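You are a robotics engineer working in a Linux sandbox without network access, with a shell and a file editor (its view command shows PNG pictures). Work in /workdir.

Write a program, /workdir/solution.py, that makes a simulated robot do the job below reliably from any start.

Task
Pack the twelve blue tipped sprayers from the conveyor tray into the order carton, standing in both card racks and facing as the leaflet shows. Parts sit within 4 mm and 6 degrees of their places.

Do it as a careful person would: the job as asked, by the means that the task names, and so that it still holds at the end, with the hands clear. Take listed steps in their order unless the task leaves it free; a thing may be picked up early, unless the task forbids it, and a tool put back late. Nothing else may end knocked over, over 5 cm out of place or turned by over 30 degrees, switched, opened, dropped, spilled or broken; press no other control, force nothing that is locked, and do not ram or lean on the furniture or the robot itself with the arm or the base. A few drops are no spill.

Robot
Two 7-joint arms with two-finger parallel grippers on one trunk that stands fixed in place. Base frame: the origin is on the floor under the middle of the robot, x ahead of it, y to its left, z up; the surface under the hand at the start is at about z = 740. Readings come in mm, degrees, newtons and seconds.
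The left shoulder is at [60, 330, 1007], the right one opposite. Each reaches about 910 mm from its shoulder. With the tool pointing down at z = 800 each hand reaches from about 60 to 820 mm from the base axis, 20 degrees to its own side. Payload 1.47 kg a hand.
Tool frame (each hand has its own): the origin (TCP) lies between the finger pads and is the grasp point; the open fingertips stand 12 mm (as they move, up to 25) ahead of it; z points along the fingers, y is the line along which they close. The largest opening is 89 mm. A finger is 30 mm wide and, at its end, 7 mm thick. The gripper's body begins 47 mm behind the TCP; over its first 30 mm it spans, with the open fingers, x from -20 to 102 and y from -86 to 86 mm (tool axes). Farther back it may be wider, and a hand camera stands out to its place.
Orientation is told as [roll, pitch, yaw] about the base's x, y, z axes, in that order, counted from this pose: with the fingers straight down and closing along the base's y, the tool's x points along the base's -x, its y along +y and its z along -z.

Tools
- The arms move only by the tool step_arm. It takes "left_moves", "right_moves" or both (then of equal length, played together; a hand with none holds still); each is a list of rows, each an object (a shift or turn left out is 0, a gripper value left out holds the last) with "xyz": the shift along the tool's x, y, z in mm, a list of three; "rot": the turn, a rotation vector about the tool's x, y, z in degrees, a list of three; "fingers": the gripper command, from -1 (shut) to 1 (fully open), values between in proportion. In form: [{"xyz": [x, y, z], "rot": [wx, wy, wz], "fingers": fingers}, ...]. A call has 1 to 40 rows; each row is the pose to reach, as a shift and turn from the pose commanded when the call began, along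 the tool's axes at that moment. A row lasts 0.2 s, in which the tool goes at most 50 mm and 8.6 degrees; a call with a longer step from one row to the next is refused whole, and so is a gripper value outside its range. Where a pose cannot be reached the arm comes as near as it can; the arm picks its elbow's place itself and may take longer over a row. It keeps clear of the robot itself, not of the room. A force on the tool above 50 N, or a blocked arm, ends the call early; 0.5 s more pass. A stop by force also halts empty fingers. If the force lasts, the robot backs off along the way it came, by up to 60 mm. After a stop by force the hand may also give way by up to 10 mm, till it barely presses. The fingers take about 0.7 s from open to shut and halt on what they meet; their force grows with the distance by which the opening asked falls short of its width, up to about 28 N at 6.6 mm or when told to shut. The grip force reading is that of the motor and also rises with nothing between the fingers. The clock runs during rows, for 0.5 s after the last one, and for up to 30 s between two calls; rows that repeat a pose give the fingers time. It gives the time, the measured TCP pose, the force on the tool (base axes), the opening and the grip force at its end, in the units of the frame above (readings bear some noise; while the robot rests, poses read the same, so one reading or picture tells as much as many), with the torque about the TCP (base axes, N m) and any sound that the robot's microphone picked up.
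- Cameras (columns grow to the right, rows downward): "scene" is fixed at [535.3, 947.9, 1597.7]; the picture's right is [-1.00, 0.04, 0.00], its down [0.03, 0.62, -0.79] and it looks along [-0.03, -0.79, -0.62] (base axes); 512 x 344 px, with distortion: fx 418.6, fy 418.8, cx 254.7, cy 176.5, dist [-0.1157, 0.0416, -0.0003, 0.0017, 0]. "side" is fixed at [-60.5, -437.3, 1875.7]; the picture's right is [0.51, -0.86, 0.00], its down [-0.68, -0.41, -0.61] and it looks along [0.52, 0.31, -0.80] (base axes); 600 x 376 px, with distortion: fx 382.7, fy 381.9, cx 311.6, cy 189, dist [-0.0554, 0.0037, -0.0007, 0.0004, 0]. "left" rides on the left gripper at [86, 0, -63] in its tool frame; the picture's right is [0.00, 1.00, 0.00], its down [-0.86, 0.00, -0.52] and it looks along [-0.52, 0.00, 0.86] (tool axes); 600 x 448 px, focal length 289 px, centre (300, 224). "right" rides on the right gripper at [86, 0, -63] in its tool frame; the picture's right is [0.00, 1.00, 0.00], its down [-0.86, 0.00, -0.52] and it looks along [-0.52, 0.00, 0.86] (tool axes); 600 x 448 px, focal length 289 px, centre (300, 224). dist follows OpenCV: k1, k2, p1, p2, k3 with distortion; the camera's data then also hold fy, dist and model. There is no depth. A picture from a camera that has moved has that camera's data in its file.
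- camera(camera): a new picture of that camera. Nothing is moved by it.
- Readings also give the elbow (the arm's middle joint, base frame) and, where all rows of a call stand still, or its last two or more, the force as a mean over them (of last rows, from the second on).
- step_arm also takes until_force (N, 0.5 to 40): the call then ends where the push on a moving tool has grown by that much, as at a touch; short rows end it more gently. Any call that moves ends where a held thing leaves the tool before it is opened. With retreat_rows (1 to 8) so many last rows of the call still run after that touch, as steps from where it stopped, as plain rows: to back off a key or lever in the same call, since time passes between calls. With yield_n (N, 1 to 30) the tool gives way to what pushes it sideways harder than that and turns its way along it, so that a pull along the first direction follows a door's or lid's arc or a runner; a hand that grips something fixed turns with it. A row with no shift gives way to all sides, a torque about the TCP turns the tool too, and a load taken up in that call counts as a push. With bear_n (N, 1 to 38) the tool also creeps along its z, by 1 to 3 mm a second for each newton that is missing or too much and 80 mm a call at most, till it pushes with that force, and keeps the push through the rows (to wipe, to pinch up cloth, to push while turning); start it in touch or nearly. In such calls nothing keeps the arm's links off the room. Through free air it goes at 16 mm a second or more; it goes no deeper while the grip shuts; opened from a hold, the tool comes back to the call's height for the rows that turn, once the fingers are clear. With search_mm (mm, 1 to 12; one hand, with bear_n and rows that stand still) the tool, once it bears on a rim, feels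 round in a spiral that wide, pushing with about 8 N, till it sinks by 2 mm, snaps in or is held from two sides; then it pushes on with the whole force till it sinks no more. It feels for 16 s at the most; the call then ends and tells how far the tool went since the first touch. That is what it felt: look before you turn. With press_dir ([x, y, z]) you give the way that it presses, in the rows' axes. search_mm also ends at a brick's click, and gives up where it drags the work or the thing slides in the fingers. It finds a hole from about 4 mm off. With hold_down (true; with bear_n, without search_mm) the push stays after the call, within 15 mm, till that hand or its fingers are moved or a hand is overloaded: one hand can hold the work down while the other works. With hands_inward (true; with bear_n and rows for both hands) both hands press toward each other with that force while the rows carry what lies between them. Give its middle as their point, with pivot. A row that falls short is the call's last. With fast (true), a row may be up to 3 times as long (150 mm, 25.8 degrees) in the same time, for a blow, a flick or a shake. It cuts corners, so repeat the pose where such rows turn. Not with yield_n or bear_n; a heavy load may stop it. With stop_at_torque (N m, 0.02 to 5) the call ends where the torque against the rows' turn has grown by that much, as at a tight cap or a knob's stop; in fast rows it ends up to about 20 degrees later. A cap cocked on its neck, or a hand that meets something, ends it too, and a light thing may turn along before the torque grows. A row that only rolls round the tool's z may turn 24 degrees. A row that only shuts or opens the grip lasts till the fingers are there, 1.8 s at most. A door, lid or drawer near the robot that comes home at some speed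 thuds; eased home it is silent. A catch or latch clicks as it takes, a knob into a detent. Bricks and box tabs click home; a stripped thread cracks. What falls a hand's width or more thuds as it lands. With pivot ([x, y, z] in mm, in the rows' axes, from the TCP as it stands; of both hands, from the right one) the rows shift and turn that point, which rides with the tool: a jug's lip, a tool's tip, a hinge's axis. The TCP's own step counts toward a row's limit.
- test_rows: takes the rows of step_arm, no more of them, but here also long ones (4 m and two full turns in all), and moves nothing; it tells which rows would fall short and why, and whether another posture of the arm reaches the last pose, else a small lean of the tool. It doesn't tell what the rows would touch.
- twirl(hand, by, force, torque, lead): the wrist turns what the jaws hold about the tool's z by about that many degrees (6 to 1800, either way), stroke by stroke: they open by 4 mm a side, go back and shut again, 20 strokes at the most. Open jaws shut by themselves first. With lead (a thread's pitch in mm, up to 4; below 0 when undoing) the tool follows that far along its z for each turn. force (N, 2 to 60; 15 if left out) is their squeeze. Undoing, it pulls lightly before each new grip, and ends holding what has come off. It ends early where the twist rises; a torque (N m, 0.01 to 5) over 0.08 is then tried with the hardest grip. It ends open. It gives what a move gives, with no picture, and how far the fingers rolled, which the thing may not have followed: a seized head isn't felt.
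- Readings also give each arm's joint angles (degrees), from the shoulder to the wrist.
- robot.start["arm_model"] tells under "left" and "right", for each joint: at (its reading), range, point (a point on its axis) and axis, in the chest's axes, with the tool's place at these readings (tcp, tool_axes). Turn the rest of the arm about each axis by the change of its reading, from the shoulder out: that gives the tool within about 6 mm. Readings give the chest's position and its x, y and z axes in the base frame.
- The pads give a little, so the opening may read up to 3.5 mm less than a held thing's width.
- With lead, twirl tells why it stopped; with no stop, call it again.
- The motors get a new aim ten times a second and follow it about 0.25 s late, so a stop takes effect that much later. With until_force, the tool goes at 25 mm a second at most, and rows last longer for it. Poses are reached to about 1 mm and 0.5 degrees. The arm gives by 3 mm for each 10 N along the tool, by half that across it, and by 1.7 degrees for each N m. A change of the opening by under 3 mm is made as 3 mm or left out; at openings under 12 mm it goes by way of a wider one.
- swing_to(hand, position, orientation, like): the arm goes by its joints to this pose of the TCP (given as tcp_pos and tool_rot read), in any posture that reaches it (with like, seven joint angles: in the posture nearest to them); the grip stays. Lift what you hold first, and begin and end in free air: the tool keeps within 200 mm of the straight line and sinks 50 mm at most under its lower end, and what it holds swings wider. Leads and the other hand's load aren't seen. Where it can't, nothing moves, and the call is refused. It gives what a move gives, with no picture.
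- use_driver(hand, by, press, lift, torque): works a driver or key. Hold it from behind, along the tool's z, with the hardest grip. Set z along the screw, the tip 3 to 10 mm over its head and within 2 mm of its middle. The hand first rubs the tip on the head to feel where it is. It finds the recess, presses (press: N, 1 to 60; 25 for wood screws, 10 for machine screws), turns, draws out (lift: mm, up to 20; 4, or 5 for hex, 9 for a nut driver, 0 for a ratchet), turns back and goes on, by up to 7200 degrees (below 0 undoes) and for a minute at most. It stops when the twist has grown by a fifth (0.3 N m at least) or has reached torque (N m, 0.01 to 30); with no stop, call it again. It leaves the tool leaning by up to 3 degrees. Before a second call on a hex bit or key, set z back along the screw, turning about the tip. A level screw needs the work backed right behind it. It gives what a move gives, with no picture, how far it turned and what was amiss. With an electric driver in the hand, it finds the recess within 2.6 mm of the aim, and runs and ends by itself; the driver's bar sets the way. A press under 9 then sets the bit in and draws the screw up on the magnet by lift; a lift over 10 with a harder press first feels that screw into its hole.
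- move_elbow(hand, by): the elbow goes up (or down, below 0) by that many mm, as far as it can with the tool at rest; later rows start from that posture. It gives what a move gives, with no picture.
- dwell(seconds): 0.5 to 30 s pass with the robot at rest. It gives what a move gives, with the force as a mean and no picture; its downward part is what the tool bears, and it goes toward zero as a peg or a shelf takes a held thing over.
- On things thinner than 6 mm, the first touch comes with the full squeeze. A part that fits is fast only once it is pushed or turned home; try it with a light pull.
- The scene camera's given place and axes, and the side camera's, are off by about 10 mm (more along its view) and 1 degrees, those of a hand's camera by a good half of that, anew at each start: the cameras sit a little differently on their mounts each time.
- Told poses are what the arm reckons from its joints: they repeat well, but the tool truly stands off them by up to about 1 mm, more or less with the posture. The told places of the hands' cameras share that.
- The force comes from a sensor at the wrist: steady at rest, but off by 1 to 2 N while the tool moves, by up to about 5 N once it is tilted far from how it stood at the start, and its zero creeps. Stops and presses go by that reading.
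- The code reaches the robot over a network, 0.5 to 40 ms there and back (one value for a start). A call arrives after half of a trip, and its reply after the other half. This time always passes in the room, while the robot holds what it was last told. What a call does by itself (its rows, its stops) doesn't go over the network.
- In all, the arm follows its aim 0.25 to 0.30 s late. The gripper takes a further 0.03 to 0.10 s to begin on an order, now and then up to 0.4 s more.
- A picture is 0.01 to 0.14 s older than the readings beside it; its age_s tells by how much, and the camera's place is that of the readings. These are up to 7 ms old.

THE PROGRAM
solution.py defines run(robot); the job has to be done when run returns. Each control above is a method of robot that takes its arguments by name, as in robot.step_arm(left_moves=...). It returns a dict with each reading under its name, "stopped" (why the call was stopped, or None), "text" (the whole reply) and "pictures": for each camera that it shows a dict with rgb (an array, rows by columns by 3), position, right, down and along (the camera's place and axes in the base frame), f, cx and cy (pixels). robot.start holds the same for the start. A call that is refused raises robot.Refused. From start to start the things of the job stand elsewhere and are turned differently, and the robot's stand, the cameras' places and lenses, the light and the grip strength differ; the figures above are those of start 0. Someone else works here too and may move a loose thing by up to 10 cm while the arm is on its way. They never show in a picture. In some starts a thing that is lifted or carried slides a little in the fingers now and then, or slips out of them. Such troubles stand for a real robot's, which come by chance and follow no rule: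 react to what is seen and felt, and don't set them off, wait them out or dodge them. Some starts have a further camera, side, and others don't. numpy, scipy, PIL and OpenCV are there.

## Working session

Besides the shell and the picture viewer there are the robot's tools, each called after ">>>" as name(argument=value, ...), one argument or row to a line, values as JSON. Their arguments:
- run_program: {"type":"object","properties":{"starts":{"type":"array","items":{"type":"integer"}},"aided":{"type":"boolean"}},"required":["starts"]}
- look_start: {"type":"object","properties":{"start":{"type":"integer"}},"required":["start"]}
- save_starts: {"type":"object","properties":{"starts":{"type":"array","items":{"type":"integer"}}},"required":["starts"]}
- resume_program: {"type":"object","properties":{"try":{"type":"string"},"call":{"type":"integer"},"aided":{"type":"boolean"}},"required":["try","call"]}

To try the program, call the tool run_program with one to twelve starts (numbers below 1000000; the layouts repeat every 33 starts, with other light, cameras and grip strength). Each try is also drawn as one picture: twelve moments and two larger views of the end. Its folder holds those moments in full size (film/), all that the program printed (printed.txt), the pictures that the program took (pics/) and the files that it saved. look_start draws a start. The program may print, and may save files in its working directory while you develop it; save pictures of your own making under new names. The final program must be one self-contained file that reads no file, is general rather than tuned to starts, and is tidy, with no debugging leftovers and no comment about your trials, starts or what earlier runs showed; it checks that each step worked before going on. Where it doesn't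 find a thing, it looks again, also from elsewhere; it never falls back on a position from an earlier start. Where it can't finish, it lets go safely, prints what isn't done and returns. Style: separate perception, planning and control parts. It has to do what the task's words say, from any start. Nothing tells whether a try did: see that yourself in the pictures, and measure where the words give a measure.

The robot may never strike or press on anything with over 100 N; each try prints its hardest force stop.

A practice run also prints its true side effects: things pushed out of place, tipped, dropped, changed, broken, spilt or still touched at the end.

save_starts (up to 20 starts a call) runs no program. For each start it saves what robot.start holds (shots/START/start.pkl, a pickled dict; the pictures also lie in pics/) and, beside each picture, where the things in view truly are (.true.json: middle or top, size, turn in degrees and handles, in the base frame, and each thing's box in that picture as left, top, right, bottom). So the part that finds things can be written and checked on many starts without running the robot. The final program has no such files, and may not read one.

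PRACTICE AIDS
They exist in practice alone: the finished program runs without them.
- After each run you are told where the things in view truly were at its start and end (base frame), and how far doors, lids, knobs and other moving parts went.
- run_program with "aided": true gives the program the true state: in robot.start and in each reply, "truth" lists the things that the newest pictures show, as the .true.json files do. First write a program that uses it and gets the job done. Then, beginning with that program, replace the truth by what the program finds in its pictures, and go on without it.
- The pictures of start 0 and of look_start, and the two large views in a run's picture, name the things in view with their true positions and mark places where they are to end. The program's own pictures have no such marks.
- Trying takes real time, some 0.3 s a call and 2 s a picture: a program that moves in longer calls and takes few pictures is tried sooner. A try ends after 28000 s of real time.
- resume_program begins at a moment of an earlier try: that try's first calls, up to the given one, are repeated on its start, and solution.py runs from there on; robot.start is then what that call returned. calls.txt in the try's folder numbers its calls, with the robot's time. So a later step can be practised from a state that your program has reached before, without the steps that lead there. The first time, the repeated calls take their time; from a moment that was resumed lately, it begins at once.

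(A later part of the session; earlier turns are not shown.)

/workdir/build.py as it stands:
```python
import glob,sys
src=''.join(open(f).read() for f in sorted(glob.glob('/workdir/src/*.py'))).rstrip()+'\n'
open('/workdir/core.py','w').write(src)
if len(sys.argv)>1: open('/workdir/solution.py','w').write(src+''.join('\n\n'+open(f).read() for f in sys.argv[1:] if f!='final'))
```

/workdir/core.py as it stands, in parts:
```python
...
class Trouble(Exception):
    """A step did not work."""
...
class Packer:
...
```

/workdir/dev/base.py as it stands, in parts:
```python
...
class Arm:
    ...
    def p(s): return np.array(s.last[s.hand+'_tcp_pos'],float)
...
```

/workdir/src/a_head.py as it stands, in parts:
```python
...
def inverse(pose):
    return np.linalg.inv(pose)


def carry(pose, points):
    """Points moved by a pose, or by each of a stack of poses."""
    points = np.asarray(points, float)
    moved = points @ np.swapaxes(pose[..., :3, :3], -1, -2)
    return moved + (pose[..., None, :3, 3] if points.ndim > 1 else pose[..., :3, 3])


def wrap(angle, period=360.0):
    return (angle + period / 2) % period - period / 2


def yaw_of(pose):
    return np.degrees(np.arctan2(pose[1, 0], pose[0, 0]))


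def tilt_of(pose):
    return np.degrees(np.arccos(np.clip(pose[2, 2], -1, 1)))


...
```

```bash
cd /workdir; cat src/e_arm.py src/f_job.py
```

```text
# ======================================================================================
# Control
# ======================================================================================

class Arm:
    """Moves one arm by poses in the base frame and takes its camera's pictures."""
    LEVEL = np.diag([-1.0, 1.0, -1.0])

    def __init__(self, robot, hand):
        self.robot, self.hand = robot, hand
        self.reading = robot.start
        self.mount = np.eye(4)

    @property
    def pose(self):
        pose = shift(*self.reading[self.hand + "_tcp_pos"])
        turned = Rotation.from_euler("xyz", self.reading[self.hand + "_tool_rot"], degrees=True)
        pose[:3, :3] = turned.as_matrix() @ self.LEVEL
        return pose

    @property
    def opening(self):
        return self.reading[self.hand + "_opening"]

    def rows(self, targets, step):
        """Rows that lead through the targets in straight lines."""
        rows, last = [], np.eye(4)
        for target in targets:
            target = inverse(self.pose) @ target
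            start = Rotation.from_matrix(last[:3, :3])
            turning = (start.inv() * Rotation.from_matrix(target[:3, :3])).as_rotvec()
            distance, angle = gap(last, target)
            count = int(max(1, np.ceil(distance / step), np.ceil(angle / min(8.0, step))))
            for share in np.arange(1, count + 1) / count:
                rows.append({"xyz": (last[:3, 3] * (1 - share) + target[:3, 3] * share).tolist(),
                             "rot": (start * Rotation.from_rotvec(turning * share)).as_rotvec(degrees=True).tolist()})
            last = target
        return rows

    def play(self, targets, step, opening=None, **options):
        rows = self.rows(targets, step)
        if len(rows) > 38:
            self.play(targets[:1] if len(targets) > 1 else [self.pose @ twist(rows[30]["xyz"] + rows[30]["rot"])],
                      step, opening, **options)
            return self.reading["stopped"] or self.play(targets[1:] or targets, step, opening, **options)
        rows += [rows[-1]] * 2
        if opening is not None:
            rows = [dict(row, fingers=2 * opening / FULL_OPENING - 1) for row in rows]
        self.call(self.robot.step_arm, **{self.hand + "_moves": rows}, **options)
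        return self.reading["stopped"]

    def call(self, tool, **arguments):
        try:
            self.reading = tool(**arguments)
        except self.robot.Refused as refusal:
            raise Trouble(f"the {self.hand} arm refused a move: {refusal}") from refusal

    def move(self, *targets, step=40.0, opening=None, exact=False):
        """A move through free air."""
        for attempt in range(3):
            stopped = self.play(targets if attempt == 0 else targets[-1:], step, opening)
            distance, angle = gap(self.pose, targets[-1])
            if stopped and "force" in stopped:
                raise Trouble(f"the {self.hand} hand met something: {stopped}")
            if distance < (0.5 if exact else 4) and angle < (0.3 if exact else 2):
                return
            if stopped:
                return
        if distance > 4 or angle > 2:
            raise Trouble(f"the {self.hand} arm did not get where it should")

    def feel(self, *targets, step=5.0, force=3.0, opening=None):
        """A slow move that ends at a touch. Tells whether it touched."""
        return bool(self.play(targets, step, opening, until_force=force))

    def grip(self, opening):
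        self.call(self.robot.step_arm, **{self.hand + "_moves": [{"fingers": 2 * opening / FULL_OPENING - 1}]})

    def rise(self, z, step=40.0):
        if self.pose[2, 3] < z:
            self.move(within_reach(self.hand, shift(0, 0, z - self.pose[2, 3]) @ self.pose), step=step)

    def go_home(self):
        """To the waiting place beside the work, in a posture from which all later moves are possible."""
        home, posture = HOME[self.hand]
        self.rise(1040)
        angles = Rotation.from_matrix(home[:3, :3] @ self.LEVEL).as_euler("xyz", degrees=True)
        self.call(self.robot.swing_to, hand=self.hand, position=home[:3, 3].tolist(), orientation=angles.tolist(),
                  like=posture)
        self.call(self.robot.dwell, seconds=0.5)

    def look(self):
        self.call(self.robot.camera, camera=self.hand)
        return View(self.reading["pictures"][self.hand], self.pose, self.opening, self.mount)

    def look_from(self, pose):
        self.move(pose)
        return self.look()


# ======================================================================================
# The job
# ======================================================================================

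TABLE_DECK_Z = TABLE_Z + RACK_HEIGHT
CARTON_DECK_Z = CARTON_FLOOR_Z + RACK_HEIGHT


class Packer:
    def __init__(self, robot):
        self.left, self.right = Arm(robot, "left"), Arm(robot, "right")
        self.carton = None
        self.racks = []              # poses of the racks in the carton, left one first
        self.filled = set()          # (rack, hole) of the holes that hold a sprayer
        self.packed = set()          # places whose sprayer was seen to sit right

    # ---- Looking around -------------------------------------------------------------

    def calibrate(self, arm, x, y, deck_z):
        for dx, dy, height in ((0, 0, 340), (-30, 20, 300), (10, -20, 380)):
            views = [arm.look_from(pose) for pose in survey_points(arm.hand, x + dx, y + dy, deck_z + height)]
            mount = find_mount(views, deck_z)
            if mount is not None:
                arm.mount = mount
                return
        raise Trouble(f"the {arm.hand} camera could not be calibrated on the racks")

    def find_loose_racks(self, spread=ON_A_LEVEL):
        """The racks on the table, the one nearest to the carton first."""
        for x, y in ((590, -430), (600, -280), (560, -600), (480, -430)):
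            view = self.right.look_from(viewpoint("right", x, y, 1190, 60))
            racks = [pose for pose, _ in find_racks(view, TABLE_DECK_Z, spread)
                     if self.carton is None or flat_distance(pose, self.carton) > 120]
            if racks:
                return sorted(racks, key=lambda pose: -pose[1, 3])
        raise Trouble("no rack was found on the table")

    def find_carton(self):
        for x, y in ((590, -100), (560, -200), (600, 0)):
            view = self.right.look_from(viewpoint("right", x, y, 1220, 60))
            rough, _ = spot_carton(view, x + span(200, 4), y + span(200, 4), 3)
            self.carton = fit_carton(self.right.look_from(viewpoint("right", *rough[:2, 3], 1130, 90)), rough)
            if self.carton is not None:
                return
        raise Trouble("the carton was not found")

    # ---- Racks ----------------------------------------------------------------------

    def take_rack(self, slot):
        """Grips a rack by its tab and lifts it. Gives its pose in the tool's frame."""
        arm = self.right
        rack = self.find_loose_racks()[0]
        for _ in range(6):
            grip, tilt = plan_rack_grip(rack, slot)
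            tool = rack_grip(rack, grip, tilt)
            arm.move(within_reach("right", shift(0, 0, 110) @ tool), opening=40)
            for height in (110, 45, 0):
                if height == 45:
                    arm.move(shift(0, 0, height) @ tool, step=20)
                elif height == 0 and arm.feel(tool):
                    break
                seen = [pose for pose, _ in find_racks(arm.look(), TABLE_DECK_Z) if flat_distance(pose, rack) < 125]
                if not seen:
                    break
                former, rack = rack, min(seen, key=lambda pose: flat_distance(pose, rack))
                if flat_distance(rack, former) > 4 or abs(wrap(yaw_of(rack) - yaw_of(former))) > 3:
                    break
                tool = rack_grip(rack, grip, tilt)
            else:
                arm.grip(0)
                if 2 < arm.opening < 7:
                    arm.move(shift(0, 0, 40) @ arm.pose, step=15)
                    return inverse(grip)
                arm.grip(40)
            arm.move(shift(0, 0, max(0.0, tool[2, 3] + 45 - arm.pose[2, 3])) @ arm.pose, step=15)
            if not seen:
                arm.rise(1040)
                rack = self.find_loose_racks()[0]
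        raise Trouble("a rack could not be gripped")

    def held_rack(self, held):
        arm = self.right
        view = arm.look()
        if arm.opening < 2:
            raise Dropped("a rack slipped out of the fingers")
        pose = fit_held_rack(view, arm.pose @ held)
        return held if pose is None else inverse(arm.pose) @ pose

    def lower_rack(self, held, slot, entry):
        """Lowers the held rack into the carton beside its slot, moves it over and sets it down."""
        arm = self.right

        def tool(x, y, foot_z):
            return slot @ shift(x, y, foot_z - CARTON_FLOOR_Z) @ inverse(held)

        arm.rise(1050, step=25)
        arm.move(within_reach("right", tool(0, entry, 925)), step=30)
        for x in (0, 0, 2.5, -2.5):
            arm.move(tool(x, entry, 908), step=20)
            held = self.held_rack(held)
            arm.move(tool(x, entry, 902), exact=True)
            if not arm.feel(tool(x, entry, 876), step=3):
                break
        else:
            raise Trouble("a rack does not go into the carton")
        if abs(entry) > 10:
            arm.feel(tool(0, entry, 762))
        arm.feel(tool(0, 0, 762 if abs(entry) > 10 else 876))
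        arm.feel(tool(0, 0, 762))
        held = self.held_rack(held)
        arm.feel(tool(0, 0, 753), step=2)
        arm.feel(tool(0, 0, 745), step=2)
        if (arm.pose @ held)[2, 3] > CARTON_DECK_Z + 6:
            raise Trouble("a rack does not go down to the carton's floor")
        arm.grip(24)
        arm.move(arm.pose @ shift(0, 0, -45), step=15)
        arm.rise(1040)

    def racks_in_carton(self, arm):
        x, y = self.carton[:2, 3]
        for dx, heading in ((-20, 90), (-60, 45), (20, 0)):
            view = arm.look_from(viewpoint(arm.hand, x + dx, y, 1150, heading if arm is self.right else -heading))
            racks = [pose for pose, _ in find_racks(view, CARTON_DECK_Z) if flat_distance(pose, self.carton) < 70]
            if len(racks) > len(self.racks):
                return sorted(racks, key=lambda pose: -pose[1, 3])
        return self.racks

    def pack_racks(self):
        for side, entry in ((1, -80), (-1, 3)):
            slot = self.carton @ shift(0, side * RACK_SLOT_Y, RACK_HEIGHT)
            self.lower_rack(self.take_rack(slot), slot, entry)
            count = len(self.racks)
            self.racks = self.racks_in_carton(self.right)
            if len(self.racks) == count:
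                raise Trouble("a rack is not seen in the carton")
            self.right.go_home()

    # ---- Sprayers -------------------------------------------------------------------

    def seat(self, place):
        rack, hole, heading = place
        return seat_of(self.racks[rack], hole, heading)

    def find_in_tray(self):
        """The blue tipped sprayers in the tray, those nearest to the robot first."""
        x, y = self.carton[:2, 3] + [0, 320]
        wanted, sprayers = len(packing_order()) - len(self.filled), []
        for dx, dy in ((-10, 0), (-70, -50), (50, 60), (50, -50), (-70, 60), (0, 180)):
            view = self.left.look_from(viewpoint("left", x + dx, y + dy, 1190, -90))
            for pose in find_upright_sprayers(view, TRAY_DECK_Z, (x - 250, x + 250), (y - 200, y + 350)):
                if all(flat_distance(pose, other) > 25 for other in sprayers):
                    sprayers.append(pose)
            if len(sprayers) >= wanted:
                break
        nearest = min((pose[0, 3] for pose in sprayers), default=0)
        return sorted(sprayers, key=lambda pose: (round((pose[0, 3] - nearest) / 55), pose[1, 3]))

    def look_at_sprayer(self, arm, seat, fit):
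        """Measures the sprayer that stands at or near this seat."""
        for back, height in ((0, 85), (15, 110), (-15, 70)):
            above = seat @ shift(-back, 0, height) @ SPRAYER_GRIP
            tilt = tilt_at_seat(arm.hand, seat, SPRAYER_GRIP)
            pose, share = fit(arm.look_from(within_reach(arm.hand, tipped(above, tilt, above[:3, 3]))), seat)
            if share > GOOD_FIT:
                return pose
        return None

    def grip_sprayer(self, arm, sprayer, seat, play):
        """Closes the fingers on a sprayer's head, straightening it over its seat. Gives its pose in the tool's frame."""
        head = carry(sprayer, HEAD_MIDDLE)
        standing = upright(*head, yaw_of(sprayer)) @ inverse(shift(*HEAD_MIDDLE))
        tilt = tilt_at_seat(arm.hand, standing, SPRAYER_GRIP)
        around = around_head(standing, SPRAYER_GRIP, tilt)
        opening = opening_around_head(tilt, play)
        arm.move(within_reach(arm.hand, around @ shift(0, 0, -40)), opening=opening, step=20)
        arm.move(around @ shift(0, 0, -27), exact=True)
        if arm.feel(around, step=4) and gap(arm.pose, around)[0] > 5:
            arm.move(around @ shift(0, 0, -27), step=10)
            raise Trouble("the fingers do not get around a sprayer")
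        across = inverse(around) @ in_hole(seat, tilt) @ SPRAYER_GRIP
        if abs(across[1, 3]) > 2:
            arm.feel(around @ shift(0, across[1, 3], 0), step=2, force=5)
        arm.grip(0)
        if not 24 < arm.opening < 33:
            arm.grip(opening)
            arm.move(arm.pose @ shift(0, 0, -27), step=10)
            raise Trouble("the fingers did not close on a sprayer's head")
        return self.held_sprayer(arm, arm.look(), inverse(SPRAYER_GRIP))

    def held_sprayer(self, arm, view, held):
        """The held sprayer's pose in the tool's frame, measured anew."""
        if arm.opening < 20:
            raise Dropped("a sprayer slipped out of the fingers")
        pose, share = fit_held_sprayer(view, arm.pose @ held)
        return inverse(arm.pose) @ pose if share > GOOD_FIT else held

    def draw_out(self, arm, seat, held):
        arm.move(*(tool_in_hole(arm.hand, seat, held, lift) for lift in (10, 40, TUBE_LENGTH + 14)), step=15)
        arm.move(tool_aloft(arm.hand, seat, held, CARRY_TIP_Z), step=25)

    def bring_over(self, arm, place, held):
        """Carries the held sprayer to just above its hole, measuring the hole on the way."""
        rack, hole, _ = place
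        empty = [hole] + [k for k in range(len(HOLES)) if abs(k - hole) == 1 and (rack, k) not in self.filled]
        for back, nearer in ((45, 0), (60, 20), (35, -20)):
            tool = tool_aloft(arm.hand, shift(-nearer, 0, 0) @ self.seat(place) @ shift(-back, 0, 0), held, CARRY_TIP_Z)
            view = arm.look_from(tool)
            held = self.held_sprayer(arm, view, held)
            pose = refit_rack(view, self.racks[rack], empty)
            if pose is not None:
                self.racks[rack] = pose
                break
        else:
            raise Trouble("the next hole is not seen to be free")
        arm.move(tool_aloft(arm.hand, self.seat(place), held, 900), step=20)
        return held

    def thread_tube(self, arm, seat, held):
        """Lowers the tube through the hole. Gives the seat as it was felt, and the sprayer's pose in the hand."""
        for nudge in [np.eye(4)] * 2 + ring(4, 4) + ring(7, 8):
            arm.feel(tool_in_hole(arm.hand, seat @ nudge, held, TUBE_LENGTH + 18))
            held = self.held_sprayer(arm, arm.look(), held)
            arm.move(tool_in_hole(arm.hand, seat @ nudge, held, TUBE_LENGTH + 12), step=10, exact=True)
            arm.feel(tool_in_hole(arm.hand, seat @ nudge, held, TUBE_LENGTH - 12), step=2.5, force=2)
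            if (arm.pose @ held)[2, 3] - seat[2, 3] < TUBE_LENGTH - 6:
                return seat @ nudge, held
            arm.move(arm.pose @ held @ shift(0, 0, 14) @ inverse(held), step=10)
        raise Trouble("a sprayer's tube does not find its hole")

    def set_down(self, arm, seat, held):
        """Lowers the collar into its recess, feeling around if it lands on the deck, and lets go."""
        tilt = tilt_at_seat(arm.hand, seat, inverse(held))
        arm.feel(*(tool_in_hole(arm.hand, seat, held, lift) for lift in (30, 12)))
        held = self.held_sprayer(arm, arm.look(), held)
        for nudge in [np.eye(4)] + ring(1.8, 6) + ring(3.2, 6) + [np.eye(4)]:
            found = seat @ nudge
            arm.move(in_hole(found, tilt, 7) @ inverse(held), step=5, exact=True)
            arm.feel(in_hole(found, tilt, -0.5) @ inverse(held), step=1.5, force=2)
            if (arm.pose @ held)[2, 3] - in_hole(found, tilt)[2, 3] < 2.2:
                break
        at_wall = abs(carry(inverse(self.carton), seat[:3, 3])[0]) > 110
        arm.grip(opening_around_head(tilt, 1.7 if at_wall else 2.7))
        if tilt > 1:
            arm.move(around_head(found, inverse(held), tilt), step=2)
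        arm.move(arm.pose @ shift(0, 0, -25), step=6)

    def put(self, arm, place, held):
        held = self.bring_over(arm, place, held)
        self.set_down(arm, *self.thread_tube(arm, self.seat(place), held))
        self.filled.add(place[:2])

    def settle(self, arm, place):
        """Checks that the sprayer at this place sits right, and sets it anew if it does not."""
        for attempt in range(4):
            seat = self.seat(place)
            sprayer = self.look_at_sprayer(arm, seat, fit_sprayer_in_hole)
            if sprayer is None:
                raise Trouble("a sprayer is not seen in its hole")
            off = np.hypot(*(carry(sprayer, HEAD_MIDDLE) - seat[:3, 3])[:2])
            if off < 3 and tilt_of(sprayer) < 4.5 and abs(wrap(yaw_of(sprayer) - place[2])) < 3.5 + attempt / 2:
                self.packed.add(place)
                return
            if attempt < 3:
                held = self.grip_sprayer(arm, sprayer, seat, 2.3)
                arm.move(shift(0, 0, 10) @ arm.pose, step=5)
                self.set_down(arm, seat, held)
        raise Trouble("a sprayer does not sit right")

    def pack_sprayer(self, guess, place):
        left, right = self.left, self.right
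        sprayer = self.look_at_sprayer(left, guess, fit_upright_sprayer)
        if sprayer is None:
            raise Trouble("a sprayer is no longer seen in the tray")
        held = self.grip_sprayer(left, sprayer, sprayer, 6)
        self.draw_out(left, sprayer, held)
        arm = left
        if place[2] > 0:
            self.put(left, RELAY, held)
            left.go_home()
            arm, seat = right, self.seat(RELAY)
            arm.move(within_reach("right", shift(0, 0, 160) @ seat @ SPRAYER_GRIP), opening=40)
            sprayer = self.look_at_sprayer(arm, seat, fit_sprayer_in_hole)
            if sprayer is None:
                raise Trouble("the sprayer is not seen at the relay")
            held = self.grip_sprayer(arm, sprayer, seat, 6)
            self.draw_out(arm, seat, held)
            self.filled.discard(RELAY[:2])
        self.put(arm, place, held)
        self.settle(arm, place)
        arm.go_home()

    def work(self):
        self.left.go_home()
        self.right.go_home()
        racks = self.find_loose_racks((8, 8, 8, 1, 1, 3))
        self.calibrate(self.right, *np.mean([pose[:2, 3] for pose in racks], axis=0), TABLE_DECK_Z)
        self.find_carton()
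        self.pack_racks()
        self.calibrate(self.left, *self.carton[:2, 3] + [-20, 0], CARTON_DECK_Z)
        self.left.go_home()
        for guess, place in zip(self.find_in_tray(), packing_order()):
            self.pack_sprayer(guess, place)


def run(robot):
    try:
        Packer(robot).work()
    except Trouble as trouble:
        print("Not done:", trouble)
```

```bash
cd /workdir; cat dev/data.py dev/draw.py dev/crop.py; echo ------; cat dev/t_hand.py; echo -----; cat dev/model_ba.py; ls dev runs; ls runs/010_start3 | head; head -c 1500 runs/010_start3/pictruth.jsonl
```

```text
import glob,json,os,numpy as np
from PIL import Image
def picture(f):
    c=json.load(open(f[:-4]+'.json'));c={k:(np.array(v,float) if isinstance(v,list) else v) for k,v in c.items()}
    c['rgb']=np.array(Image.open(f).convert('RGB'));return c
def index(run):
    fs=sorted((f for f in glob.glob(run+'/pics/*.png') if ('left' in f or 'right' in f) and not os.path.basename(f).startswith('000_')),key=lambda f:int(os.path.basename(f).split('_')[0]))
    ds=[json.loads(l) for l in open(run+'/pictruth.jsonl')]
    assert len(fs)==len(ds),(len(fs),len(ds))
    for f,d in zip(fs,ds): d['file']=f;assert d['hand'] in f
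    return ds
def view(f,opening=40,mount=np.eye(4)):
    import core
    v=core.View(picture(f),None,opening,mount);v.tool=v.told@core.inverse(core.CAMERA_IN_TOOL);return v
import numpy as np,cv2
from PIL import Image
import core
def overlay(rgb,sets,s=2,box=None):
    "sets: list of (pixels Nx2,colour)"
    box=box or (0,0,rgb.shape[1],rgb.shape[0])
    im=cv2.resize(np.ascontiguousarray(rgb[box[1]:box[3],box[0]:box[2]]),None,fx=s,fy=s,interpolation=cv2.INTER_CUBIC)
    for px,c in sets:
        for u,v in (np.asarray(px).reshape(-1,2)-box[:2])*s-.5:
            if abs(u)<9999 and abs(v)<9999: cv2.circle(im,(int(u*16),int(v*16)),14,c,-1,cv2.LINE_AA,4)
    return im
def save(ims,cols,f='/tmp/m.png'):
    w=max(i.shape[1] for i in ims);h=max(i.shape[0] for i in ims);M=np.zeros((h*((len(ims)+cols-1)//cols),w*cols,3),np.uint8)
    for k,i in enumerate(ims): M[k//cols*h:k//cols*h+i.shape[0],k%cols*w:k%cols*w+i.shape[1]]=i
    Image.fromarray(M).save(f)
import sys
from PIL import Image, ImageDraw
# crop.py out cols scale file:x0,y0,x1,y1 ...
def crop(spec,s):
    f,b=spec.split(':');b=list(map(int,b.split(',')))
    im=Image.open(f).convert('RGB').crop(b);im=im.resize((int(im.width*s),int(im.height*s)),Image.BICUBIC)
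    d=ImageDraw.Draw(im)
    for x in range((b[0]+19)//20*20,b[2],20): d.line([((x-b[0])*s,0),((x-b[0])*s,6)],fill=(255,255,0));d.text(((x-b[0])*s+2,6),str(x),fill=(255,255,0))
    for y in range((b[1]+19)//20*20,b[3],20): d.line([(0,(y-b[1])*s),(6,(y-b[1])*s)],fill=(255,255,0));d.text((8,(y-b[1])*s-5),str(y),fill=(255,255,0))
    return im
ims=[crop(a,float(sys.argv[3])) for a in sys.argv[4:]];c=int(sys.argv[2])
rows=[ims[i:i+c] for i in range(0,len(ims),c)]
M=Image.new('RGB',(max(sum(i.width for i in r) for r in rows),sum(max(i.height for i in r) for r in rows)));y=0
for r in rows:
    x=0
    for i in r: M.paste(i,(x,y));x+=i.width
    y+=max(i.height for i in r)
M.save(sys.argv[1])
------
import sys,time; sys.path[:0]=['.','dev']
from core import *; from data import *; import draw
np.set_printoptions(precision=1,suppress=True,linewidth=170)
g=float(sys.argv[1])
def vw(d):
    v=view(d['file'],28)
    a=cv2.GaussianBlur((picture(d['file'])['rgb'].astype(np.float32)/255)**g,(0,0),.6);v.layers['colour']=a;v.layers['blue']=a[...,2]-a[...,:2].mean(2)
    v.opening=50;return v
GR=shift(-7,0,58)@turn('y',-25)@np.diag([1,-1,-1,1.])
ims=[];Z=[]
for s in range(3,11):
    D=index(f'runs/010_start{s}');ref={}
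    for k,d in enumerate(D):
        if d['tag']!='hover': continue
        d0=D[k-1] if D[k-1]['tag']=='grip' else [e for e in D[:k] if e['tag']=='grip'][-1]
        v0,v=vw(d0),vw(d);n=v0.tool@inverse(GR)
        p=rank_sprayers(v0,np.array([n@shift(a,b,c) for a in span(10,1) for b in span(10,1) for c in span(12,3)]),2)[0]
        p0,q0=refine_sprayer(v0,p,(5,5,5,1,2,1));n=v.tool@inverse(v0.tool)@p0
        p=rank_sprayers(v,np.array([n@shift(a,0,55-c)@turn('y',t)@shift(0,0,-55) for a in span(6,1) for c in range(-2,16,2) for t in span(9,3)]),2)[0]
        p,q=fit_held_sprayer(v,n);e=inverse(n)@p
        def rel(d): 
            t=min((t for t in d['truth'] if 'blue' in t['name']),key=lambda t:np.linalg.norm(np.array(t['centre'])-d['p']));return np.array(d['R']).T@(np.array(t['centre'])-d['p']),t['tilt']
        (r0,_),(r,tl)=rel(d0),rel(d);tr=GR[:3,:3]@(r-r0);th=np.degrees(np.arctan2(e[0,2],e[2,2]));c=carry(e,[8,0,0])-[8,0,0]
        if np.linalg.norm(tr)<2.5: Z.append([c[0],c[2],th])
        if len(sys.argv)>2: print(s,d['hand'][0],'q %.2f %.2f'%(q0,q),'est',c,'pitch %.1f'%th,'head',carry(e,[-5,0,55])-[-5,0,55],'truth',tr,tl)
        if len(ims)<12 and k%3==0: ims.append(draw.overlay(picture(d['file'])['rgb'],[(v.project(carry(p,o.points)),(0,255,0)) for o in sprayer_outlines(v,p)],2.5,(245,165,365,420)))
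Z=np.array(Z);print(len(Z),np.round(Z.mean(0),2).tolist(),np.round(Z.std(0),2).tolist())
draw.save(ims,6)
-----
import sys,time; sys.path[:0]=['.','dev']
from core import *; from data import *; import draw
np.set_printoptions(precision=2,suppress=True,linewidth=170)
M0=twist([-1.3,-3.89,-3,-.5,-.6,.38])
D=[d for d in index('runs/011_start14') if d['tag'] not in('up',)]
V=[view(d['file'],d['op'],M0) for d in D]
g=float(sys.argv[1])
for v,d in zip(V,D):
    a=cv2.GaussianBlur((picture(d['file'])['rgb'].astype(np.float32)/255)**g,(0,0),.6);v.layers['colour']=a;v.layers['blue']=a[...,2]-a[...,:2].mean(2)
Outline.WEAKEST={'colour':.04,'blue':.04}
tr={tuple(t['centre']):t for d in D[:-1] for t in d['truth'] if 'tipped' in t['name']}
tr=[t for t in tr.values()];P0=[upright(*t['centre'],t['yaw'])@shift(-8,0,0) for t in tr];print(len(P0))
def verts(S): return np.array([[[x,w,t],[x,w,l],[x,-w,l],[x,-w,t]] for x,w,l,t in S]).reshape(-1,3)
def edges(n): return [(4*i+k,4*i+4+k) for i in range(n-1) for k in range(4)]+[(4*i+k,4*i+(k+1)%4) for i in range(n) for k in range(4)]
def bary(P,S):
    Vv=verts(S);E=np.array(edges(len(S)));A,B=Vv[E[:,0]],Vv[E[:,1]];d=B-A
    t=np.clip(((P[:,None]-A)*d).sum(2)/(d*d).sum(1),0,1);k=np.linalg.norm(A+t[...,None]*d-P[:,None],axis=2).argmin(1)
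    t=t[np.arange(len(P)),k];W=np.zeros((len(P),len(Vv)));W[np.arange(len(P)),E[k,0]]=1-t;W[np.arange(len(P)),E[k,1]]=t;return W
nh,nn=HEAD.size,NOZZLE.size;o1=nh+nn;o2=o1+6;o3=o2+3*len(P0)
x=np.zeros(o3+3*len(V));sp=np.r_[[2]*o1,[.7]*3,[.1]*3,[.3]*(3*len(P0)),[.4]*(3*len(V))]
def un(x):
    H=HEAD+x[:nh].reshape(-1,4);N=NOZZLE+x[nh:o1].reshape(-1,4);N[0,0]=H[-1,0]
    m=M0@twist(x[o1:o2]);P=[p@upright(a,b,0,c) for p,(a,b,c) in zip(P0,x[o2:o3].reshape(-1,3))]
    C=[inverse(shift(*e)@v.told@m) for v,e in zip(V,x[o3:].reshape(-1,3))];return H,N,P,C
for reach in (6,5,4,3,3,2,2,1.5,1.5):
    H,N,P,C=un(x);LH,LN=Loft(H),Loft(N);obs=[]
    for vi,v in enumerate(V):
        E=inverse(C[vi])
        for pi,p in enumerate(P):
            if D[vi]['tag']=='grip' and flat_distance(p,v.tool)<30: continue
            eye=(inverse(p)@E)[:3,3]
            if np.linalg.norm(eye-[0,0,55])>230: continue
            for L,S,lay,up in ((LH,H,'colour',np.array([0,0,1.])),(LH,H,'colour',None),(LN,N,'blue',None),(LN,N,'colour',np.array([0,0,1.]))):
                if L is LN and 'blue' not in tr[pi]['name']: continue
                o=L.outline(v,lay,eye,up)
                if L is LN: o=o.keep(o.points[:,0]>N[0,0]+1)
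                if L is LN and up is not None: o=o.keep(o.points[:,0]<N[1,0]-1)
                if L is LH and up is None: o=o.keep((o.points[:,2]<52)&((o.points[:,0]<-17)|(o.points[:,2]>36)))
                W=carry(p,o.points);ok=v.shows(W)
                for q in P:
                    if flat_distance(p,q)<130: ok&=~hidden_by(LH.solids+LN.solids,carry(inverse(q),W),(inverse(q)@E)[:3,3])
                o=o.keep(ok)
                if len(o.points): o.search(C[vi]@p,reach);obs.append((o,vi,pi,L is LH,bary(o.points,S)))
    def res(x):
        H,N,P,C=un(x);vh,vn=verts(H),verts(N);r=[]
        for o,vi,pi,h,W in obs: o.points=W@(vh if h else vn);r.append(o.misses(C[vi]@P[pi]))
        return np.concatenate(r)
    f=np.concatenate([o[0].found for o in obs]);r=res(x);J=np.column_stack([(res(x+.01*e)-r)/.01 for e in np.eye(len(x))])
    for k in range(6):
        w=f/(1+(r/max(.3,reach/4))**2);Pr=np.diag(1/sp**2);dx=-np.linalg.solve(J.T@(w[:,None]*J)+Pr,J.T@(w*r)+Pr@x);x=x+dx;r=r+J@dx
    r=res(x);reach<2 and print(reach,len(r),f.mean().round(2),np.median(abs(r[f])).round(3),(abs(r[f])<.8).mean().round(2))
H,N,P,C=un(x);print(H.ravel(),N.ravel(),x[o1:o2],sep='\n')
ims=[]
for vi in (1,3,5,7):
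    S=[]
    for o,v2,pi,h,W in obs:
        if v2==vi: px=o.view.pixels(carry(C[vi]@P[pi],o.points));g=o.found&(abs(o.misses(C[vi]@P[pi]))<.8);S+=[(px[g],(0,200,0)),(px[~g],(255,0,0))]
    ims.append(draw.overlay(picture(D[vi]['file'])['rgb'],S,1.5))
draw.save(ims,2)
dev:
ba.py
ba2.py
base.py
crop.py
data.py
draw.py
geo.py
holes.py
kin.py
model_ba.py
oracle_run.py
reach.py
rect.py
stat_run.py
t_hand.py
t_mount.py

runs:
002_start0
003_start0
004_start14
005_start14
006_start14
007_start14
008_start14
009_start1
009_start2
009_start9
010_start10
010_start3
010_start4
010_start5
010_start6
010_start7
010_start8
010_start9
011_start14
calls.txt
film
film.png
log.txt
pics
pictruth.jsonl
printed.txt
solution.py
{"n": 1, "hand": "right", "tag": "survey", "p": [450.5, -200.4, 1120.2], "R": [[0.0017453257076117112, 0.9999969591454639, -0.0017422795411466399], [0.9999969538288952, -0.0017422795411464187, 0.0017483692204342811], [0.0017453283658983086, -0.001745325707611866, -0.9999969538288951]], "truth": [{"name": "card rack", "centre": [624.0, -288.0, 809.0], "size": [94.0, 316.0, 138.0], "yaw": -98.0, "tilt": 0, "foot_top_z": [740.0, 878.0]}, {"name": "blue tipped short sprayer", "centre": [464.0, 289.0, 850.0], "size": [76.0, 31.0, 125.0], "yaw": -94.0, "tilt": 0, "foot_top_z": [788.0, 913.0]}, {"name": "blue tipped short sprayer", "centre": [520.0, 289.0, 850.0], "size": [76.0, 31.0, 125.0], "yaw": -87.0, "tilt": 0, "foot_top_z": [788.0, 913.0]}, {"name": "blue tipped short sprayer", "centre": [630.0, 289.0, 850.0], "size": [76.0, 31.0, 125.0], "yaw": -91.0, "tilt": 0, "foot_top_z": [788.0, 913.0]}, {"name": "blue tipped short sprayer", "centre": [684.0, 289.0, 850.0], "size": [76.0, 31.0, 125.0], "yaw": -93.0, "tilt": 0, "foot_top_z": [788.0, 913.0]}, {"name": "blue tipped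 short sprayer", "centre": [520.0, 202.0, 850.0], "size": [76.0, 31.0, 125.0], "yaw": -88.0, "tilt": 0, "foot_top_z": [788.0, 913.0]}, {"name": "blue tipped short sprayer", "centre": [575.0, 202.0, 850.0], "size": [76.0, 31.0, 125.0], "yaw": -90.0, "tilt": 0, "foot_top_z": [788.0, 913.0]}, {"name": "card rack", "centre": [582.0, -582.0, 809.0], "size": [94.0, 316.0, 138.0], "yaw": 133.0, "tilt": 0, "foot_top_z": 
```

```bash
cd /workdir; cat dev/base.py; echo -----; sed -n 1,200p dev/stat_run.py; tail -20 runs/010_start3/log.txt | cut -c1-260; cat runs/010_start3/printed.txt | head -20; tail -5 runs/010_start3/calls.txt | cut -c1-300; du -sh runs; df -h . | tail -1
```

```text
import numpy as np
from scipy.spatial.transform import Rotation as Rot
def log(*a):
    with open('log.txt','a') as f: print(*a,file=f)
R0=np.diag([-1.,1.,-1.])
def rpy2R(r): return Rot.from_euler('xyz',r,degrees=True).as_matrix()@R0
def R2rpy(R): return Rot.from_matrix(R@R0).as_euler('xyz',degrees=True)
def rot(ax,d): return Rot.from_euler(ax,d,degrees=True).as_matrix()
def ori(yaw,ly=0,lx=0):
    "ly: wrist leans toward +y; lx: wrist leans toward -x"
    return rot('y',-lx)@rot('x',-ly)@rot('z',yaw)@R0
CAM=np.array([86.,0,-63])
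def fw(w): return float(np.clip(2*w/89-1,-1,1))
class Arm:
    def __init__(s,robot,hand):
        s.robot=robot;s.hand=hand;s.last=robot.start
        s.cp=s.p;s.cR=s.R
    @property
    def p(s): return np.array(s.last[s.hand+'_tcp_pos'],float)
    @property
    def R(s): return rpy2R(s.last[s.hand+'_tool_rot'])
    def rows(s,p,R,fingers=None,mm=45,deg=8):
        d=s.cR.T@(np.array(p,float)-s.cp);w=Rot.from_matrix(s.cR.T@R).as_rotvec(degrees=True)
        n=int(max(1,np.ceil(np.linalg.norm(d)/mm),np.ceil(np.linalg.norm(w)/deg)))
        rows=[{'xyz':(d*k/n).tolist(),'rot':(w*k/n).tolist()} for k in range(1,n+1)]
        if fingers is not None:
            for r in rows: r['fingers']=fingers
        return rows
    def rep(s,tag,p=None):
        l=s.last;h=s.hand
        extra=[x[:110] for x in l['text'].split('\n') if not any(x.startswith(k) for k in ('t:','left_','right_','chest','left joints','right joints'))]
        log(h[0],tag,'' if p is None else np.round(p,1),'->',l[h+'_tcp_pos'],'F',l[h+'_force'],'op',l[h+'_opening'],'q',np.round(l[h+'_joint angles']).astype(int).tolist(),*extra)
    def go(s,p,R=None,fingers=None,mm=45,deg=8,hold=0,**kw):
        R=s.cR if R is None else R
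        rows=s.rows(p,R,fingers,mm,deg)
        rows+=[rows[-1]]*hold
        s.last=s.robot.step_arm(**{s.hand+'_moves':rows},**kw)
        s.cp,s.cR=np.array(p,float),R
        if s.last['stopped'] or 'out of reach' in s.last['text']: s.cp,s.cR=s.p,s.R
        s.rep('go',p)
        return s.last
    def grip(s,w):
        s.last=s.robot.step_arm(**{s.hand+'_moves':[{'fingers':fw(w)}]});s.rep('grip %g'%w)
    def swing(s,p,R,like=None):
        kw={} if like is None else {'like':list(map(float,like))}
        s.last=s.robot.swing_to(hand=s.hand,position=list(map(float,p)),orientation=R2rpy(R).tolist(),**kw)
        s.cp,s.cR=np.array(p,float),R
        s.rep('swing',p)
    def pic(s,cam=None):
        cam=cam or s.hand
        r=s.robot.camera(camera=cam);s.truth=r.get('truth')
        return r['pictures'][cam]
def show(truth,near=None,r=60,name=''):
    for t in truth or []:
        if name in t['name'] and (near is None or np.linalg.norm(np.array(t['centre'][:2])-near[:2])<r): log('     truth',t['name'][:9],t['centre'],'yaw',t.get('yaw'),'tilt',t.get('tilt'),t.get('foot_top_z'))
-----
import json
GAM=25
SH={'left':np.array([60,330,1007.]),'right':np.array([60,-330,1007.])}
def ext(h,p,R):
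    z=R[:,2];v=p-247*z-SH[h];a=v@z
    return np.hypot(np.sqrt(v@v-a*a)-76,a)
def G(psi,lx=0): return rot('y',-lx)@rot('z',psi-90)@ori(-90,-GAM)
def tcp(o,psi,lx=0,up=0): return np.array(o,float)+rot('y',-lx)@rot('z',psi)@[-7,0,58+up]
def need(h,o,psi,ups): return next(lx for lx in range(40) if all(ext(h,tcp(o,psi,lx,u),G(psi,lx))<640 for u in ups))
HOME={'left':([480,400,1100],G(-90),[0,-5,-10,105,25,75,-95]),'right':([480,-400,1100],G(90),[0,-5,10,105,25,75,-95])}
def home(a): a.swing(*HOME[a.hand])
def things(a,name): return [t for t in a.last.get('truth') or [] if name in t['name']]
class Lost(Exception): pass
NP=[0]
def pic(a,tag):
    a.pic();NP[0]+=1
    with open('pictruth.jsonl','a') as f: print(json.dumps({'n':NP[0],'hand':a.hand,'tag':tag,'p':a.p.tolist(),'R':a.R.tolist(),'truth':a.truth}),file=f)
def held(a,name,tag):
    ts=things(a,name)
    if not ts: log('HELD',tag,'none');return
    t=min(ts,key=lambda t:np.linalg.norm(a.p-t['centre']));rel=a.R.T@(t['centre']-a.p)
    if tag=='grip': a.rel0=a.rel=rel;a.t0=a.last['t']
    if a.last[a.hand+'_opening']<(20 if name=='spray' else 1.5):
        a.last=a.robot.dwell(seconds=2)
        log('EVENT LOST',name,a.hand,tag,'dt %.1f'%(a.last['t']-a.t0),a.p,[(t['centre'],t['tilt'],t['yaw']) for t in things(a,name) if t['tilt']>5])
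        a.robot.camera(camera='scene');pic(a,'lost');raise Lost
    if np.linalg.norm(rel-a.rel)>2.9: log('EVENT SLIDE',name,a.hand,tag,'t',a.last['t'],'dt %.1f'%(a.last['t']-a.t0),'world',np.round(a.R@(rel-a.rel)),'rel',np.round(rel),'tilt',t['tilt'],'yaw',t['yaw'])
    a.rel=rel
    log('HELD',tag,name,'t',a.last['t'],'rel',np.round(rel).astype(int),'tilt',t['tilt'],'op',a.last[a.hand+'_opening'],t['centre'])
def place(a,H,psi):
    lx=need(a.hand,H,psi,(0,78));T=rot('y',-lx)
    p=tcp(H,psi,lx,78);q=np.array([min(p[0],690),p[1],1025]);l2=next(l for l in range(lx,40) if ext(a.hand,q,G(psi,l))<638)
    a.go(q,G(psi,l2));held(a,'spray','over')
    a.go(p,G(psi,lx),hold=2);held(a,'spray','hover')
    slid=np.linalg.norm(a.rel-a.rel0)>2.9
    if slid or NP[0]<14: pic(a,'hover')
    hd=rot('z',psi)@[1.,0,0]
    for k,off in enumerate((0,5,-5,10,-10)):
        d=a.cR@(a.rel0-a.rel) if slid else np.zeros(3)
        if k or slid: a.go(p+d+off*hd,hold=1)
        a.go(tcp(H,psi,lx,45)+d+off*hd,mm=10,until_force=2);held(a,'spray','tip')
        if not a.last['stopped']: break
        a.go(a.cp+[0,0,8])
    else: log('EVENT MISS');raise SystemExit
    if k: log('EVENT PROBE',off)
    d=a.cR@(a.rel0-a.rel) if slid else np.zeros(3)
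    a.go(tcp(H,psi,lx,15*np.sin(np.radians(lx))+1)+d,mm=10,until_force=2);held(a,'spray','in')
    a.grip(36)
    if lx>5: a.go(a.cp+[58*np.sin(np.radians(lx))-6,0,0],mm=3)
    a.go(a.cp-a.cR[:,2]*45,mm=15);a.go(q+[-20,0,0],G(psi,l2))
    t=min(things(a,'spray'),key=lambda t:np.linalg.norm(H-t['centre']))
    log('PLACED lx',lx,np.round(t['centre']-H-rot('z',psi)@[8,0,0]),t['yaw'],t['tilt'])
def pick(a,o,psi):
    lx=need(a.hand,o,psi,(0,72));s=np.sin(np.radians(lx));sh=np.array([29*s,0,42*s])
    p=tcp(o,psi,lx,72);q=np.array([p[0],p[1],1048])
    while ext(a.hand,q,G(psi,lx))>638: q[0]-=5
    a.go(q,G(psi,lx),fingers=fw(41));pic(a,'pre');a.go(tcp(o,psi,lx,45)+sh,hold=1)
    t=min(things(a,'spray'),key=lambda t:np.linalg.norm(o-t['centre']));e=t['centre']-rot('z',psi)@[8,0,0]-o
    if np.linalg.norm(e)>4: log('EVENT MOVED spray',o,t)
    a.go(tcp(o,psi,lx)+sh,mm=10,until_force=4);a.grip(0);held(a,'spray','grip');pic(a,'grip')
    a.go(p,mm=20);held(a,'spray','out');a.go(q);held(a,'spray','up')
def job(robot):
    l=Arm(robot,'left');r=Arm(robot,'right')
    home(l);r.swing([450,-200,1120],ori(-90),[20,-10,0,105,0,85,-75]);pic(r,'survey')
    f=things(r,'flap')
    if not f: r.go([520,-80,1050]);pic(r,'survey');r.go([520,-80,1050]);f=things(r,'flap')
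    f=f[0];off={'near':(166,0),'far':(-166,0),'left':(0,-103),'right':(0,103)}[f['name'].split()[2]]
    cx,cy=np.array(f['pivot'][:2])+off;log('carton',cx,cy)
    k=0
    while k<2:
      try:
        r.go([520,-380,1100],ori(-90));pic(r,'racks');r.go(r.cp)
        t=max((t for t in things(r,'rack') if t['centre'][1]<cy-110 and t['tilt']<5),key=lambda t:t['centre'][1],default=None)
        if t is None: log('EVENT NORACK',things(r,'rack'));raise SystemExit
        x,y,_=t['centre'];yaw=t['yaw']%180-90;g=-10 if cx>650 else 0
        Gr=lambda a:rot('z',a)@ori(-90,g)
        r.go([x-40,y,960],Gr(yaw),fingers=fw(40));pic(r,'rack');r.go(r.cp)
        for i in range(2):
            t=min(things(r,'rack'),key=lambda u:np.linalg.norm(np.array(u['centre'])-t['centre']))
            if abs(t['centre'][0]-x)+abs(t['centre'][1]-y)>2: log('EVENT MOVED rack',i,x,y,yaw,t['centre'],t['yaw'])
            x,y,_=t['centre'];yaw=t['yaw']%180-90
            r.go([x,y,915],Gr(yaw),hold=1)
        r.go([x,y,866],mm=10,until_force=4);r.grip(0);held(r,'rack','grip');pic(r,'rackgrip')
        r.go([x,y,900],mm=15);held(r,'rack','out');r.go([min(x,660),y,1045],mm=30);held(r,'rack','up')
        r.go([cx-20,cy-42,1040],Gr(0));r.go([cx,cy-42,1035],hold=2);held(r,'rack','over');pic(r,'rackover')
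        r.go([cx,cy-42,990],mm=10,until_force=4);held(r,'rack','in')
        if r.last['stopped']: log('EVENT MISS rack');raise SystemExit
        if k==0: r.go([cx,cy-42,890],mm=25);r.go([cx,cy+48.5,890],mm=20,hold=1)
        else: r.go([cx,cy-48.5,990],hold=1)
        r.go([cx,r.cp[1],866],mm=10,until_force=4);held(r,'rack','down')
        if r.p[2]>890: log('EVENT MISS rack');raise SystemExit
        r.grip(30);r.go(r.cp+[0,-10,60]);r.go([cx-60,cy-50,1020]);k+=1
      except Lost: r.grip(40);r.go([r.p[0],r.p[1],1045])
    pic(r,'in');r.go(r.cp);rk=sorted(things(r,'rack'),key=lambda t:-t['centre'][1]);log('RACKS',[(t['centre'],t['yaw']) for t in rk]);home(r)
    rk=[np.array(t['centre'][:2]+[816.]) for t in rk]
    l.go([560,cy+310,1080],G(-90));pic(l,'tray');l.go(l.cp)
    sp=sorted([(np.array(t['centre']),t['yaw']) for t in things(l,'blue')],key=lambda s:round(s[0][0]/55)*1000+s[0][1]);log('n',len(sp))
    relay=rk[0]+[-82.5,8,0]
    holes=[(c+[x,-8,0],90) for x in (131,82.5,34) for c in rk]+[(c+[-x,8,0],-90) for x in (34,82.5,131) for c in rk[::-1]]
    for (c,yaw),(H,psi) in zip(sp,holes):
      try:
        pick(l,c-rot('z',yaw)@[8,0,0],yaw)
        if psi==90:
            place(l,relay,0);home(l)
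            pick(r,relay,0);place(r,H,90);home(r)
        else:
            place(l,H,psi);home(l)
      except Lost:
        for a in (l,r): a.go([a.p[0]-20,a.p[1],1050]);home(a)
def run(robot):
    try: job(robot)
    except SystemExit: robot.camera(camera='scene')
l go [684.8 304.  908. ] -> [684.8, 303.9, 908.4] F [-0.3, 0.6, -0.1] op 40.8 q [0, 37, -8, 77, 30, 74, -111]
l grip 0  -> [684.8, 303.9, 908.4] F [-0.3, 0.6, -0.2] op 28.0 q [0, 37, -8, 77, 30, 74, -111]
HELD grip spray t 504.7 rel [-11   0  59] tilt 0 op 28.0 [684.0, 289.0, 850.0]
l go [684.8 304.  980. ] -> [684.7, 304.2, 980.2] F [0.2, 0.5, -0.7] op 28.0 q [0, 35, -10, 69, 30, 83, -107]
HELD out spray t 506.1 rel [-11   0  59] tilt 0 op 28.0 [684.0, 289.0, 922.0]
l go [ 684.8  304.  1048. ] -> [684.7, 303.7, 1047.9] F [0.0, 0.5, -0.6] op 28.0 q [-2, 36, -9, 56, 30, 94, -102]
HELD up spray t 507.2 rel [-11   0  59] tilt 0 op 28.0 [684.0, 289.0, 990.0]
l go [ 455.  -36. 1025.] -> [455.1, -36.1, 1025.2] F [-0.1, 1.0, -0.5] op 28.0 q [28, 1, 8, 112, 25, 54, -66]
HELD over spray t 509.7 rel [-11   0  59] tilt 0 op 28.0 [455.0, -51.0, 967.0]
l go [455. -36. 952.] -> [455.0, -36.0, 951.8] F [0.0, 0.6, -0.3] op 28.0 q [28, 5, 9, 120, 28, 44, -72]
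HELD hover spray t 511.1 rel [-11   0  59] tilt 0 op 28.0 [455.0, -51.0, 894.0]
l go [455. -36. 919.] -> [454.9, -36.3, 919.2] F [-0.3, 0.6, -0.3] op 28.0 q [28, 7, 10, 122, 30, 39, -74]
HELD tip spray t 512.9 rel [-11   0  59] tilt 0 op 28.0 [455.0, -51.0, 861.0]
l go [455. -36. 875.] -> [454.6, -36.0, 875.3] F [-0.2, 0.5, -0.2] op 28.0 q [28, 12, 11, 124, 33, 33, -78]
HELD in spray t 515.2 rel [-11   0  58] tilt 0 op 28.0 [455.0, -51.0, 818.0]
l grip 36  -> [455.9, -35.8, 875.5] F [2.6, -0.1, -0.7] op 35.2 q [28, 12, 11, 124, 33, 33, -78]
l go [455.  -17.  915.8] -> [454.9, -17.1, 915.8] F [-0.1, 0.6, -0.1] op 35.5 q [26, 6, 10, 124, 31, 39, -77]
l go [ 435.  -36. 1025.] -> [434.9, -35.8, 1024.5] F [-0.1, 0.7, -0.4] op 35.5 q [27, -3, 11, 116, 25, 53, -66]
PLACED lx 0 [-1.  1.  0.] -90.0 0
l swing [ 480  400 1100] -> [479.7, 400.6, 1099.8] F [0.0, 0.6, 0.1] op 36.0 q [-2, -5, -20, 102, 22, 92, -112]
347 515.2 s step_arm
348 516.2 s step_arm
349 517.3 s step_arm
350 518.5 s step_arm
351 520.2 s swing_to
324M	runs
/dev/vda        252G  1.8G   80G   3% /
```

View /workdir/start0/pics/000_scene.png

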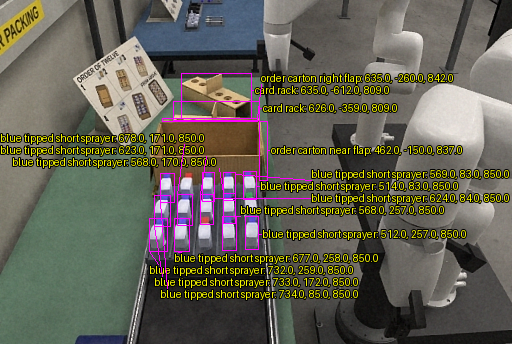

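```bash
cd /workdir; cat > dev/hook.py <<'EOF'
# ---- dev hook ----
import json, sys, time, traceback
np.set_printoptions(precision=1, suppress=True, linewidth=200)
def log(*a):
    with open('log.txt', 'a') as f: print(*a, file=f)
def P6(p):
    e = Rotation.from_matrix(p[:3, :3]).as_euler('xyz', degrees=True)
    return '[%.1f %.1f %.1f | %.1f %.1f %.1f]' % (*p[:3, 3], *e)
STATE = {'n': 0, 'truth': None, 'pic': 0, 'packer': None, 'last': None}
def callers():
    f = sys._getframe(2); names = []
    while f:
        if type(f.f_locals.get('self')).__name__ in ('Packer', 'Arm') and f.f_code.co_name not in ('call', 'play', 'work'): names.append(f.f_code.co_name)
        f = f.f_back
    return names
class Spy:
    def __init__(s, robot):
        s.robot = robot; s.start = robot.start; s.Refused = robot.Refused
    def __getattr__(s, name):
        fn = getattr(s.robot, name)
        def call(**kw):
            names = callers()
            try: r = fn(**kw)
            except s.robot.Refused as e:
                log('REFUSED', name, names[:3], e); raise
            STATE['n'] += 1; STATE['last'] = r
            if r.get('truth'): STATE['truth'] = r['truth']
            hs = [h for h in ('left', 'right') if h + '_moves' in kw or kw.get('hand') == h or kw.get('camera') == h]
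            extra = [x[:150] for x in r['text'].split('\n') if not any(x.startswith(k) for k in ('t:', 'left_', 'right_', 'chest', 'left joints', 'right joints'))]
            if name == 'camera':
                if hs:
                    h = hs[0]; STATE['pic'] += 1
                    pk = STATE['packer']
                    with open('pictruth.jsonl', 'a') as f:
                        print(json.dumps({'n': STATE['n'], 'hand': h, 'tag': names[:4], 'p': r[h + '_tcp_pos'], 'rot': r[h + '_tool_rot'], 'op': r[h + '_opening'],
                                          'mount': getattr(pk, h).mount.tolist() if pk else None, 'truth': r.get('truth')}), file=f)
                log(STATE['n'], 'PIC', kw['camera'], '<'.join(names[:4]))
            else:
                for h in hs:
                    log(STATE['n'], 't%.0f' % r['t'], h[0], '<'.join(names[:3]), len(kw.get(h + '_moves', [])), r[h + '_tcp_pos'], r[h + '_tool_rot'], 'F', r[h + '_force'], 'op', r[h + '_opening'],
                        'q', np.round(r[h + '_joint angles']).astype(int).tolist(), *extra)
            return r
        return call
def true_near(name, point):
    ts = [t for t in STATE['truth'] or [] if name in t['name']]
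    return min(ts, key=lambda t: np.linalg.norm(np.array(t['centre']) - point)) if ts else None
def vs_sprayer(p):
    c = carry(p, [8, 0, 0]); t = true_near('sprayer', c)
    if t is None: return ''
    return 'err %s yaw %.1f tilt %.1f/%s' % (c - t['centre'], wrap(yaw_of(p) - t['yaw']), tilt_of(p), t['tilt'])
def vs_rack(p):
    c = carry(p, [0, 0, -5]); t = true_near('rack', c)
    if t is None: return ''
    return 'err %s yaw %.1f tilt %.1f/%s' % (c - t['centre'], wrap(yaw_of(p) - t['yaw'] - 90, 180), tilt_of(p), t['tilt'])
def spy(name, describe):
    fn = globals().get(name)
    if fn is None: return
    def wrapped(*a, **k):
        STATE['depth'] = STATE.get('depth', 0) + 1; t = time.process_time()
        try: r = fn(*a, **k)
        finally: STATE['depth'] -= 1
        if STATE['depth'] == 0:
            try: log('    >', name, '%.1fs' % (time.process_time() - t), describe(r, *a))
            except Exception as e: log('    > spy error', name, repr(e))
        return r
    globals()[name] = wrapped
def d_spr(r, *a): return '%s q %.2f %s' % (P6(r[0]), r[1], vs_sprayer(r[0]))
def d_held(r, view, expected, *a): return d_spr(r) + ' vs expected ' + P6(inverse(expected) @ r[0])
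def d_rack(r, *a): return 'None' if r is None else P6(r) + ' ' + vs_rack(r)
spy('find_racks', lambda r, *a: '; '.join(d_rack(p) for p, _ in r))
spy('refit_rack', d_rack)
spy('fit_held_rack', lambda r, v, e, *a: d_rack(r) + ('' if r is None else ' vs expected ' + P6(inverse(e) @ r)))
spy('find_mount', lambda r, *a: 'None' if r is None else P6(r) + str(np.round(Rotation.from_matrix(r[:3, :3]).as_rotvec(degrees=True), 2).tolist()))
spy('spot_carton', lambda r, *a: P6(r[0]) + ' %.2f' % r[1])
spy('fit_carton', lambda r, *a: ('None' if r is None else P6(r)) + str([(t['name'][13:], t.get('pivot')) for t in STATE['truth'] or [] if 'flap' in t['name']]))
spy('fit_upright_sprayer', d_spr)
spy('fit_sprayer_in_hole', d_spr)
spy('fit_held_sprayer', d_held)
spy('find_upright_sprayers', lambda r, *a: '%d\n        ' % len(r) + '\n        '.join(P6(p) + ' ' + vs_sprayer(p) for p in r))
_init = Packer.__init__
def __init(self, robot):
    _init(self, robot); STATE['packer'] = self
Packer.__init__ = __init
_trouble = Trouble.__init__
def __trouble(self, *a):
    _trouble(self, *a)
    if callers(): log('TROUBLE', type(self).__name__, *a, callers()[:4])
Trouble.__init__ = __trouble
_run = run
def run(robot):
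    try: _run(Spy(robot))
    except Exception:
        log(traceback.format_exc()); print(traceback.format_exc()[-600:])
    log('END calls', STATE['n'], 'pics', STATE['pic'], 'cpu %.0f' % time.process_time())
EOF
python build.py dev/hook.py && python -c "import solution"
```

```text
(no output)
```

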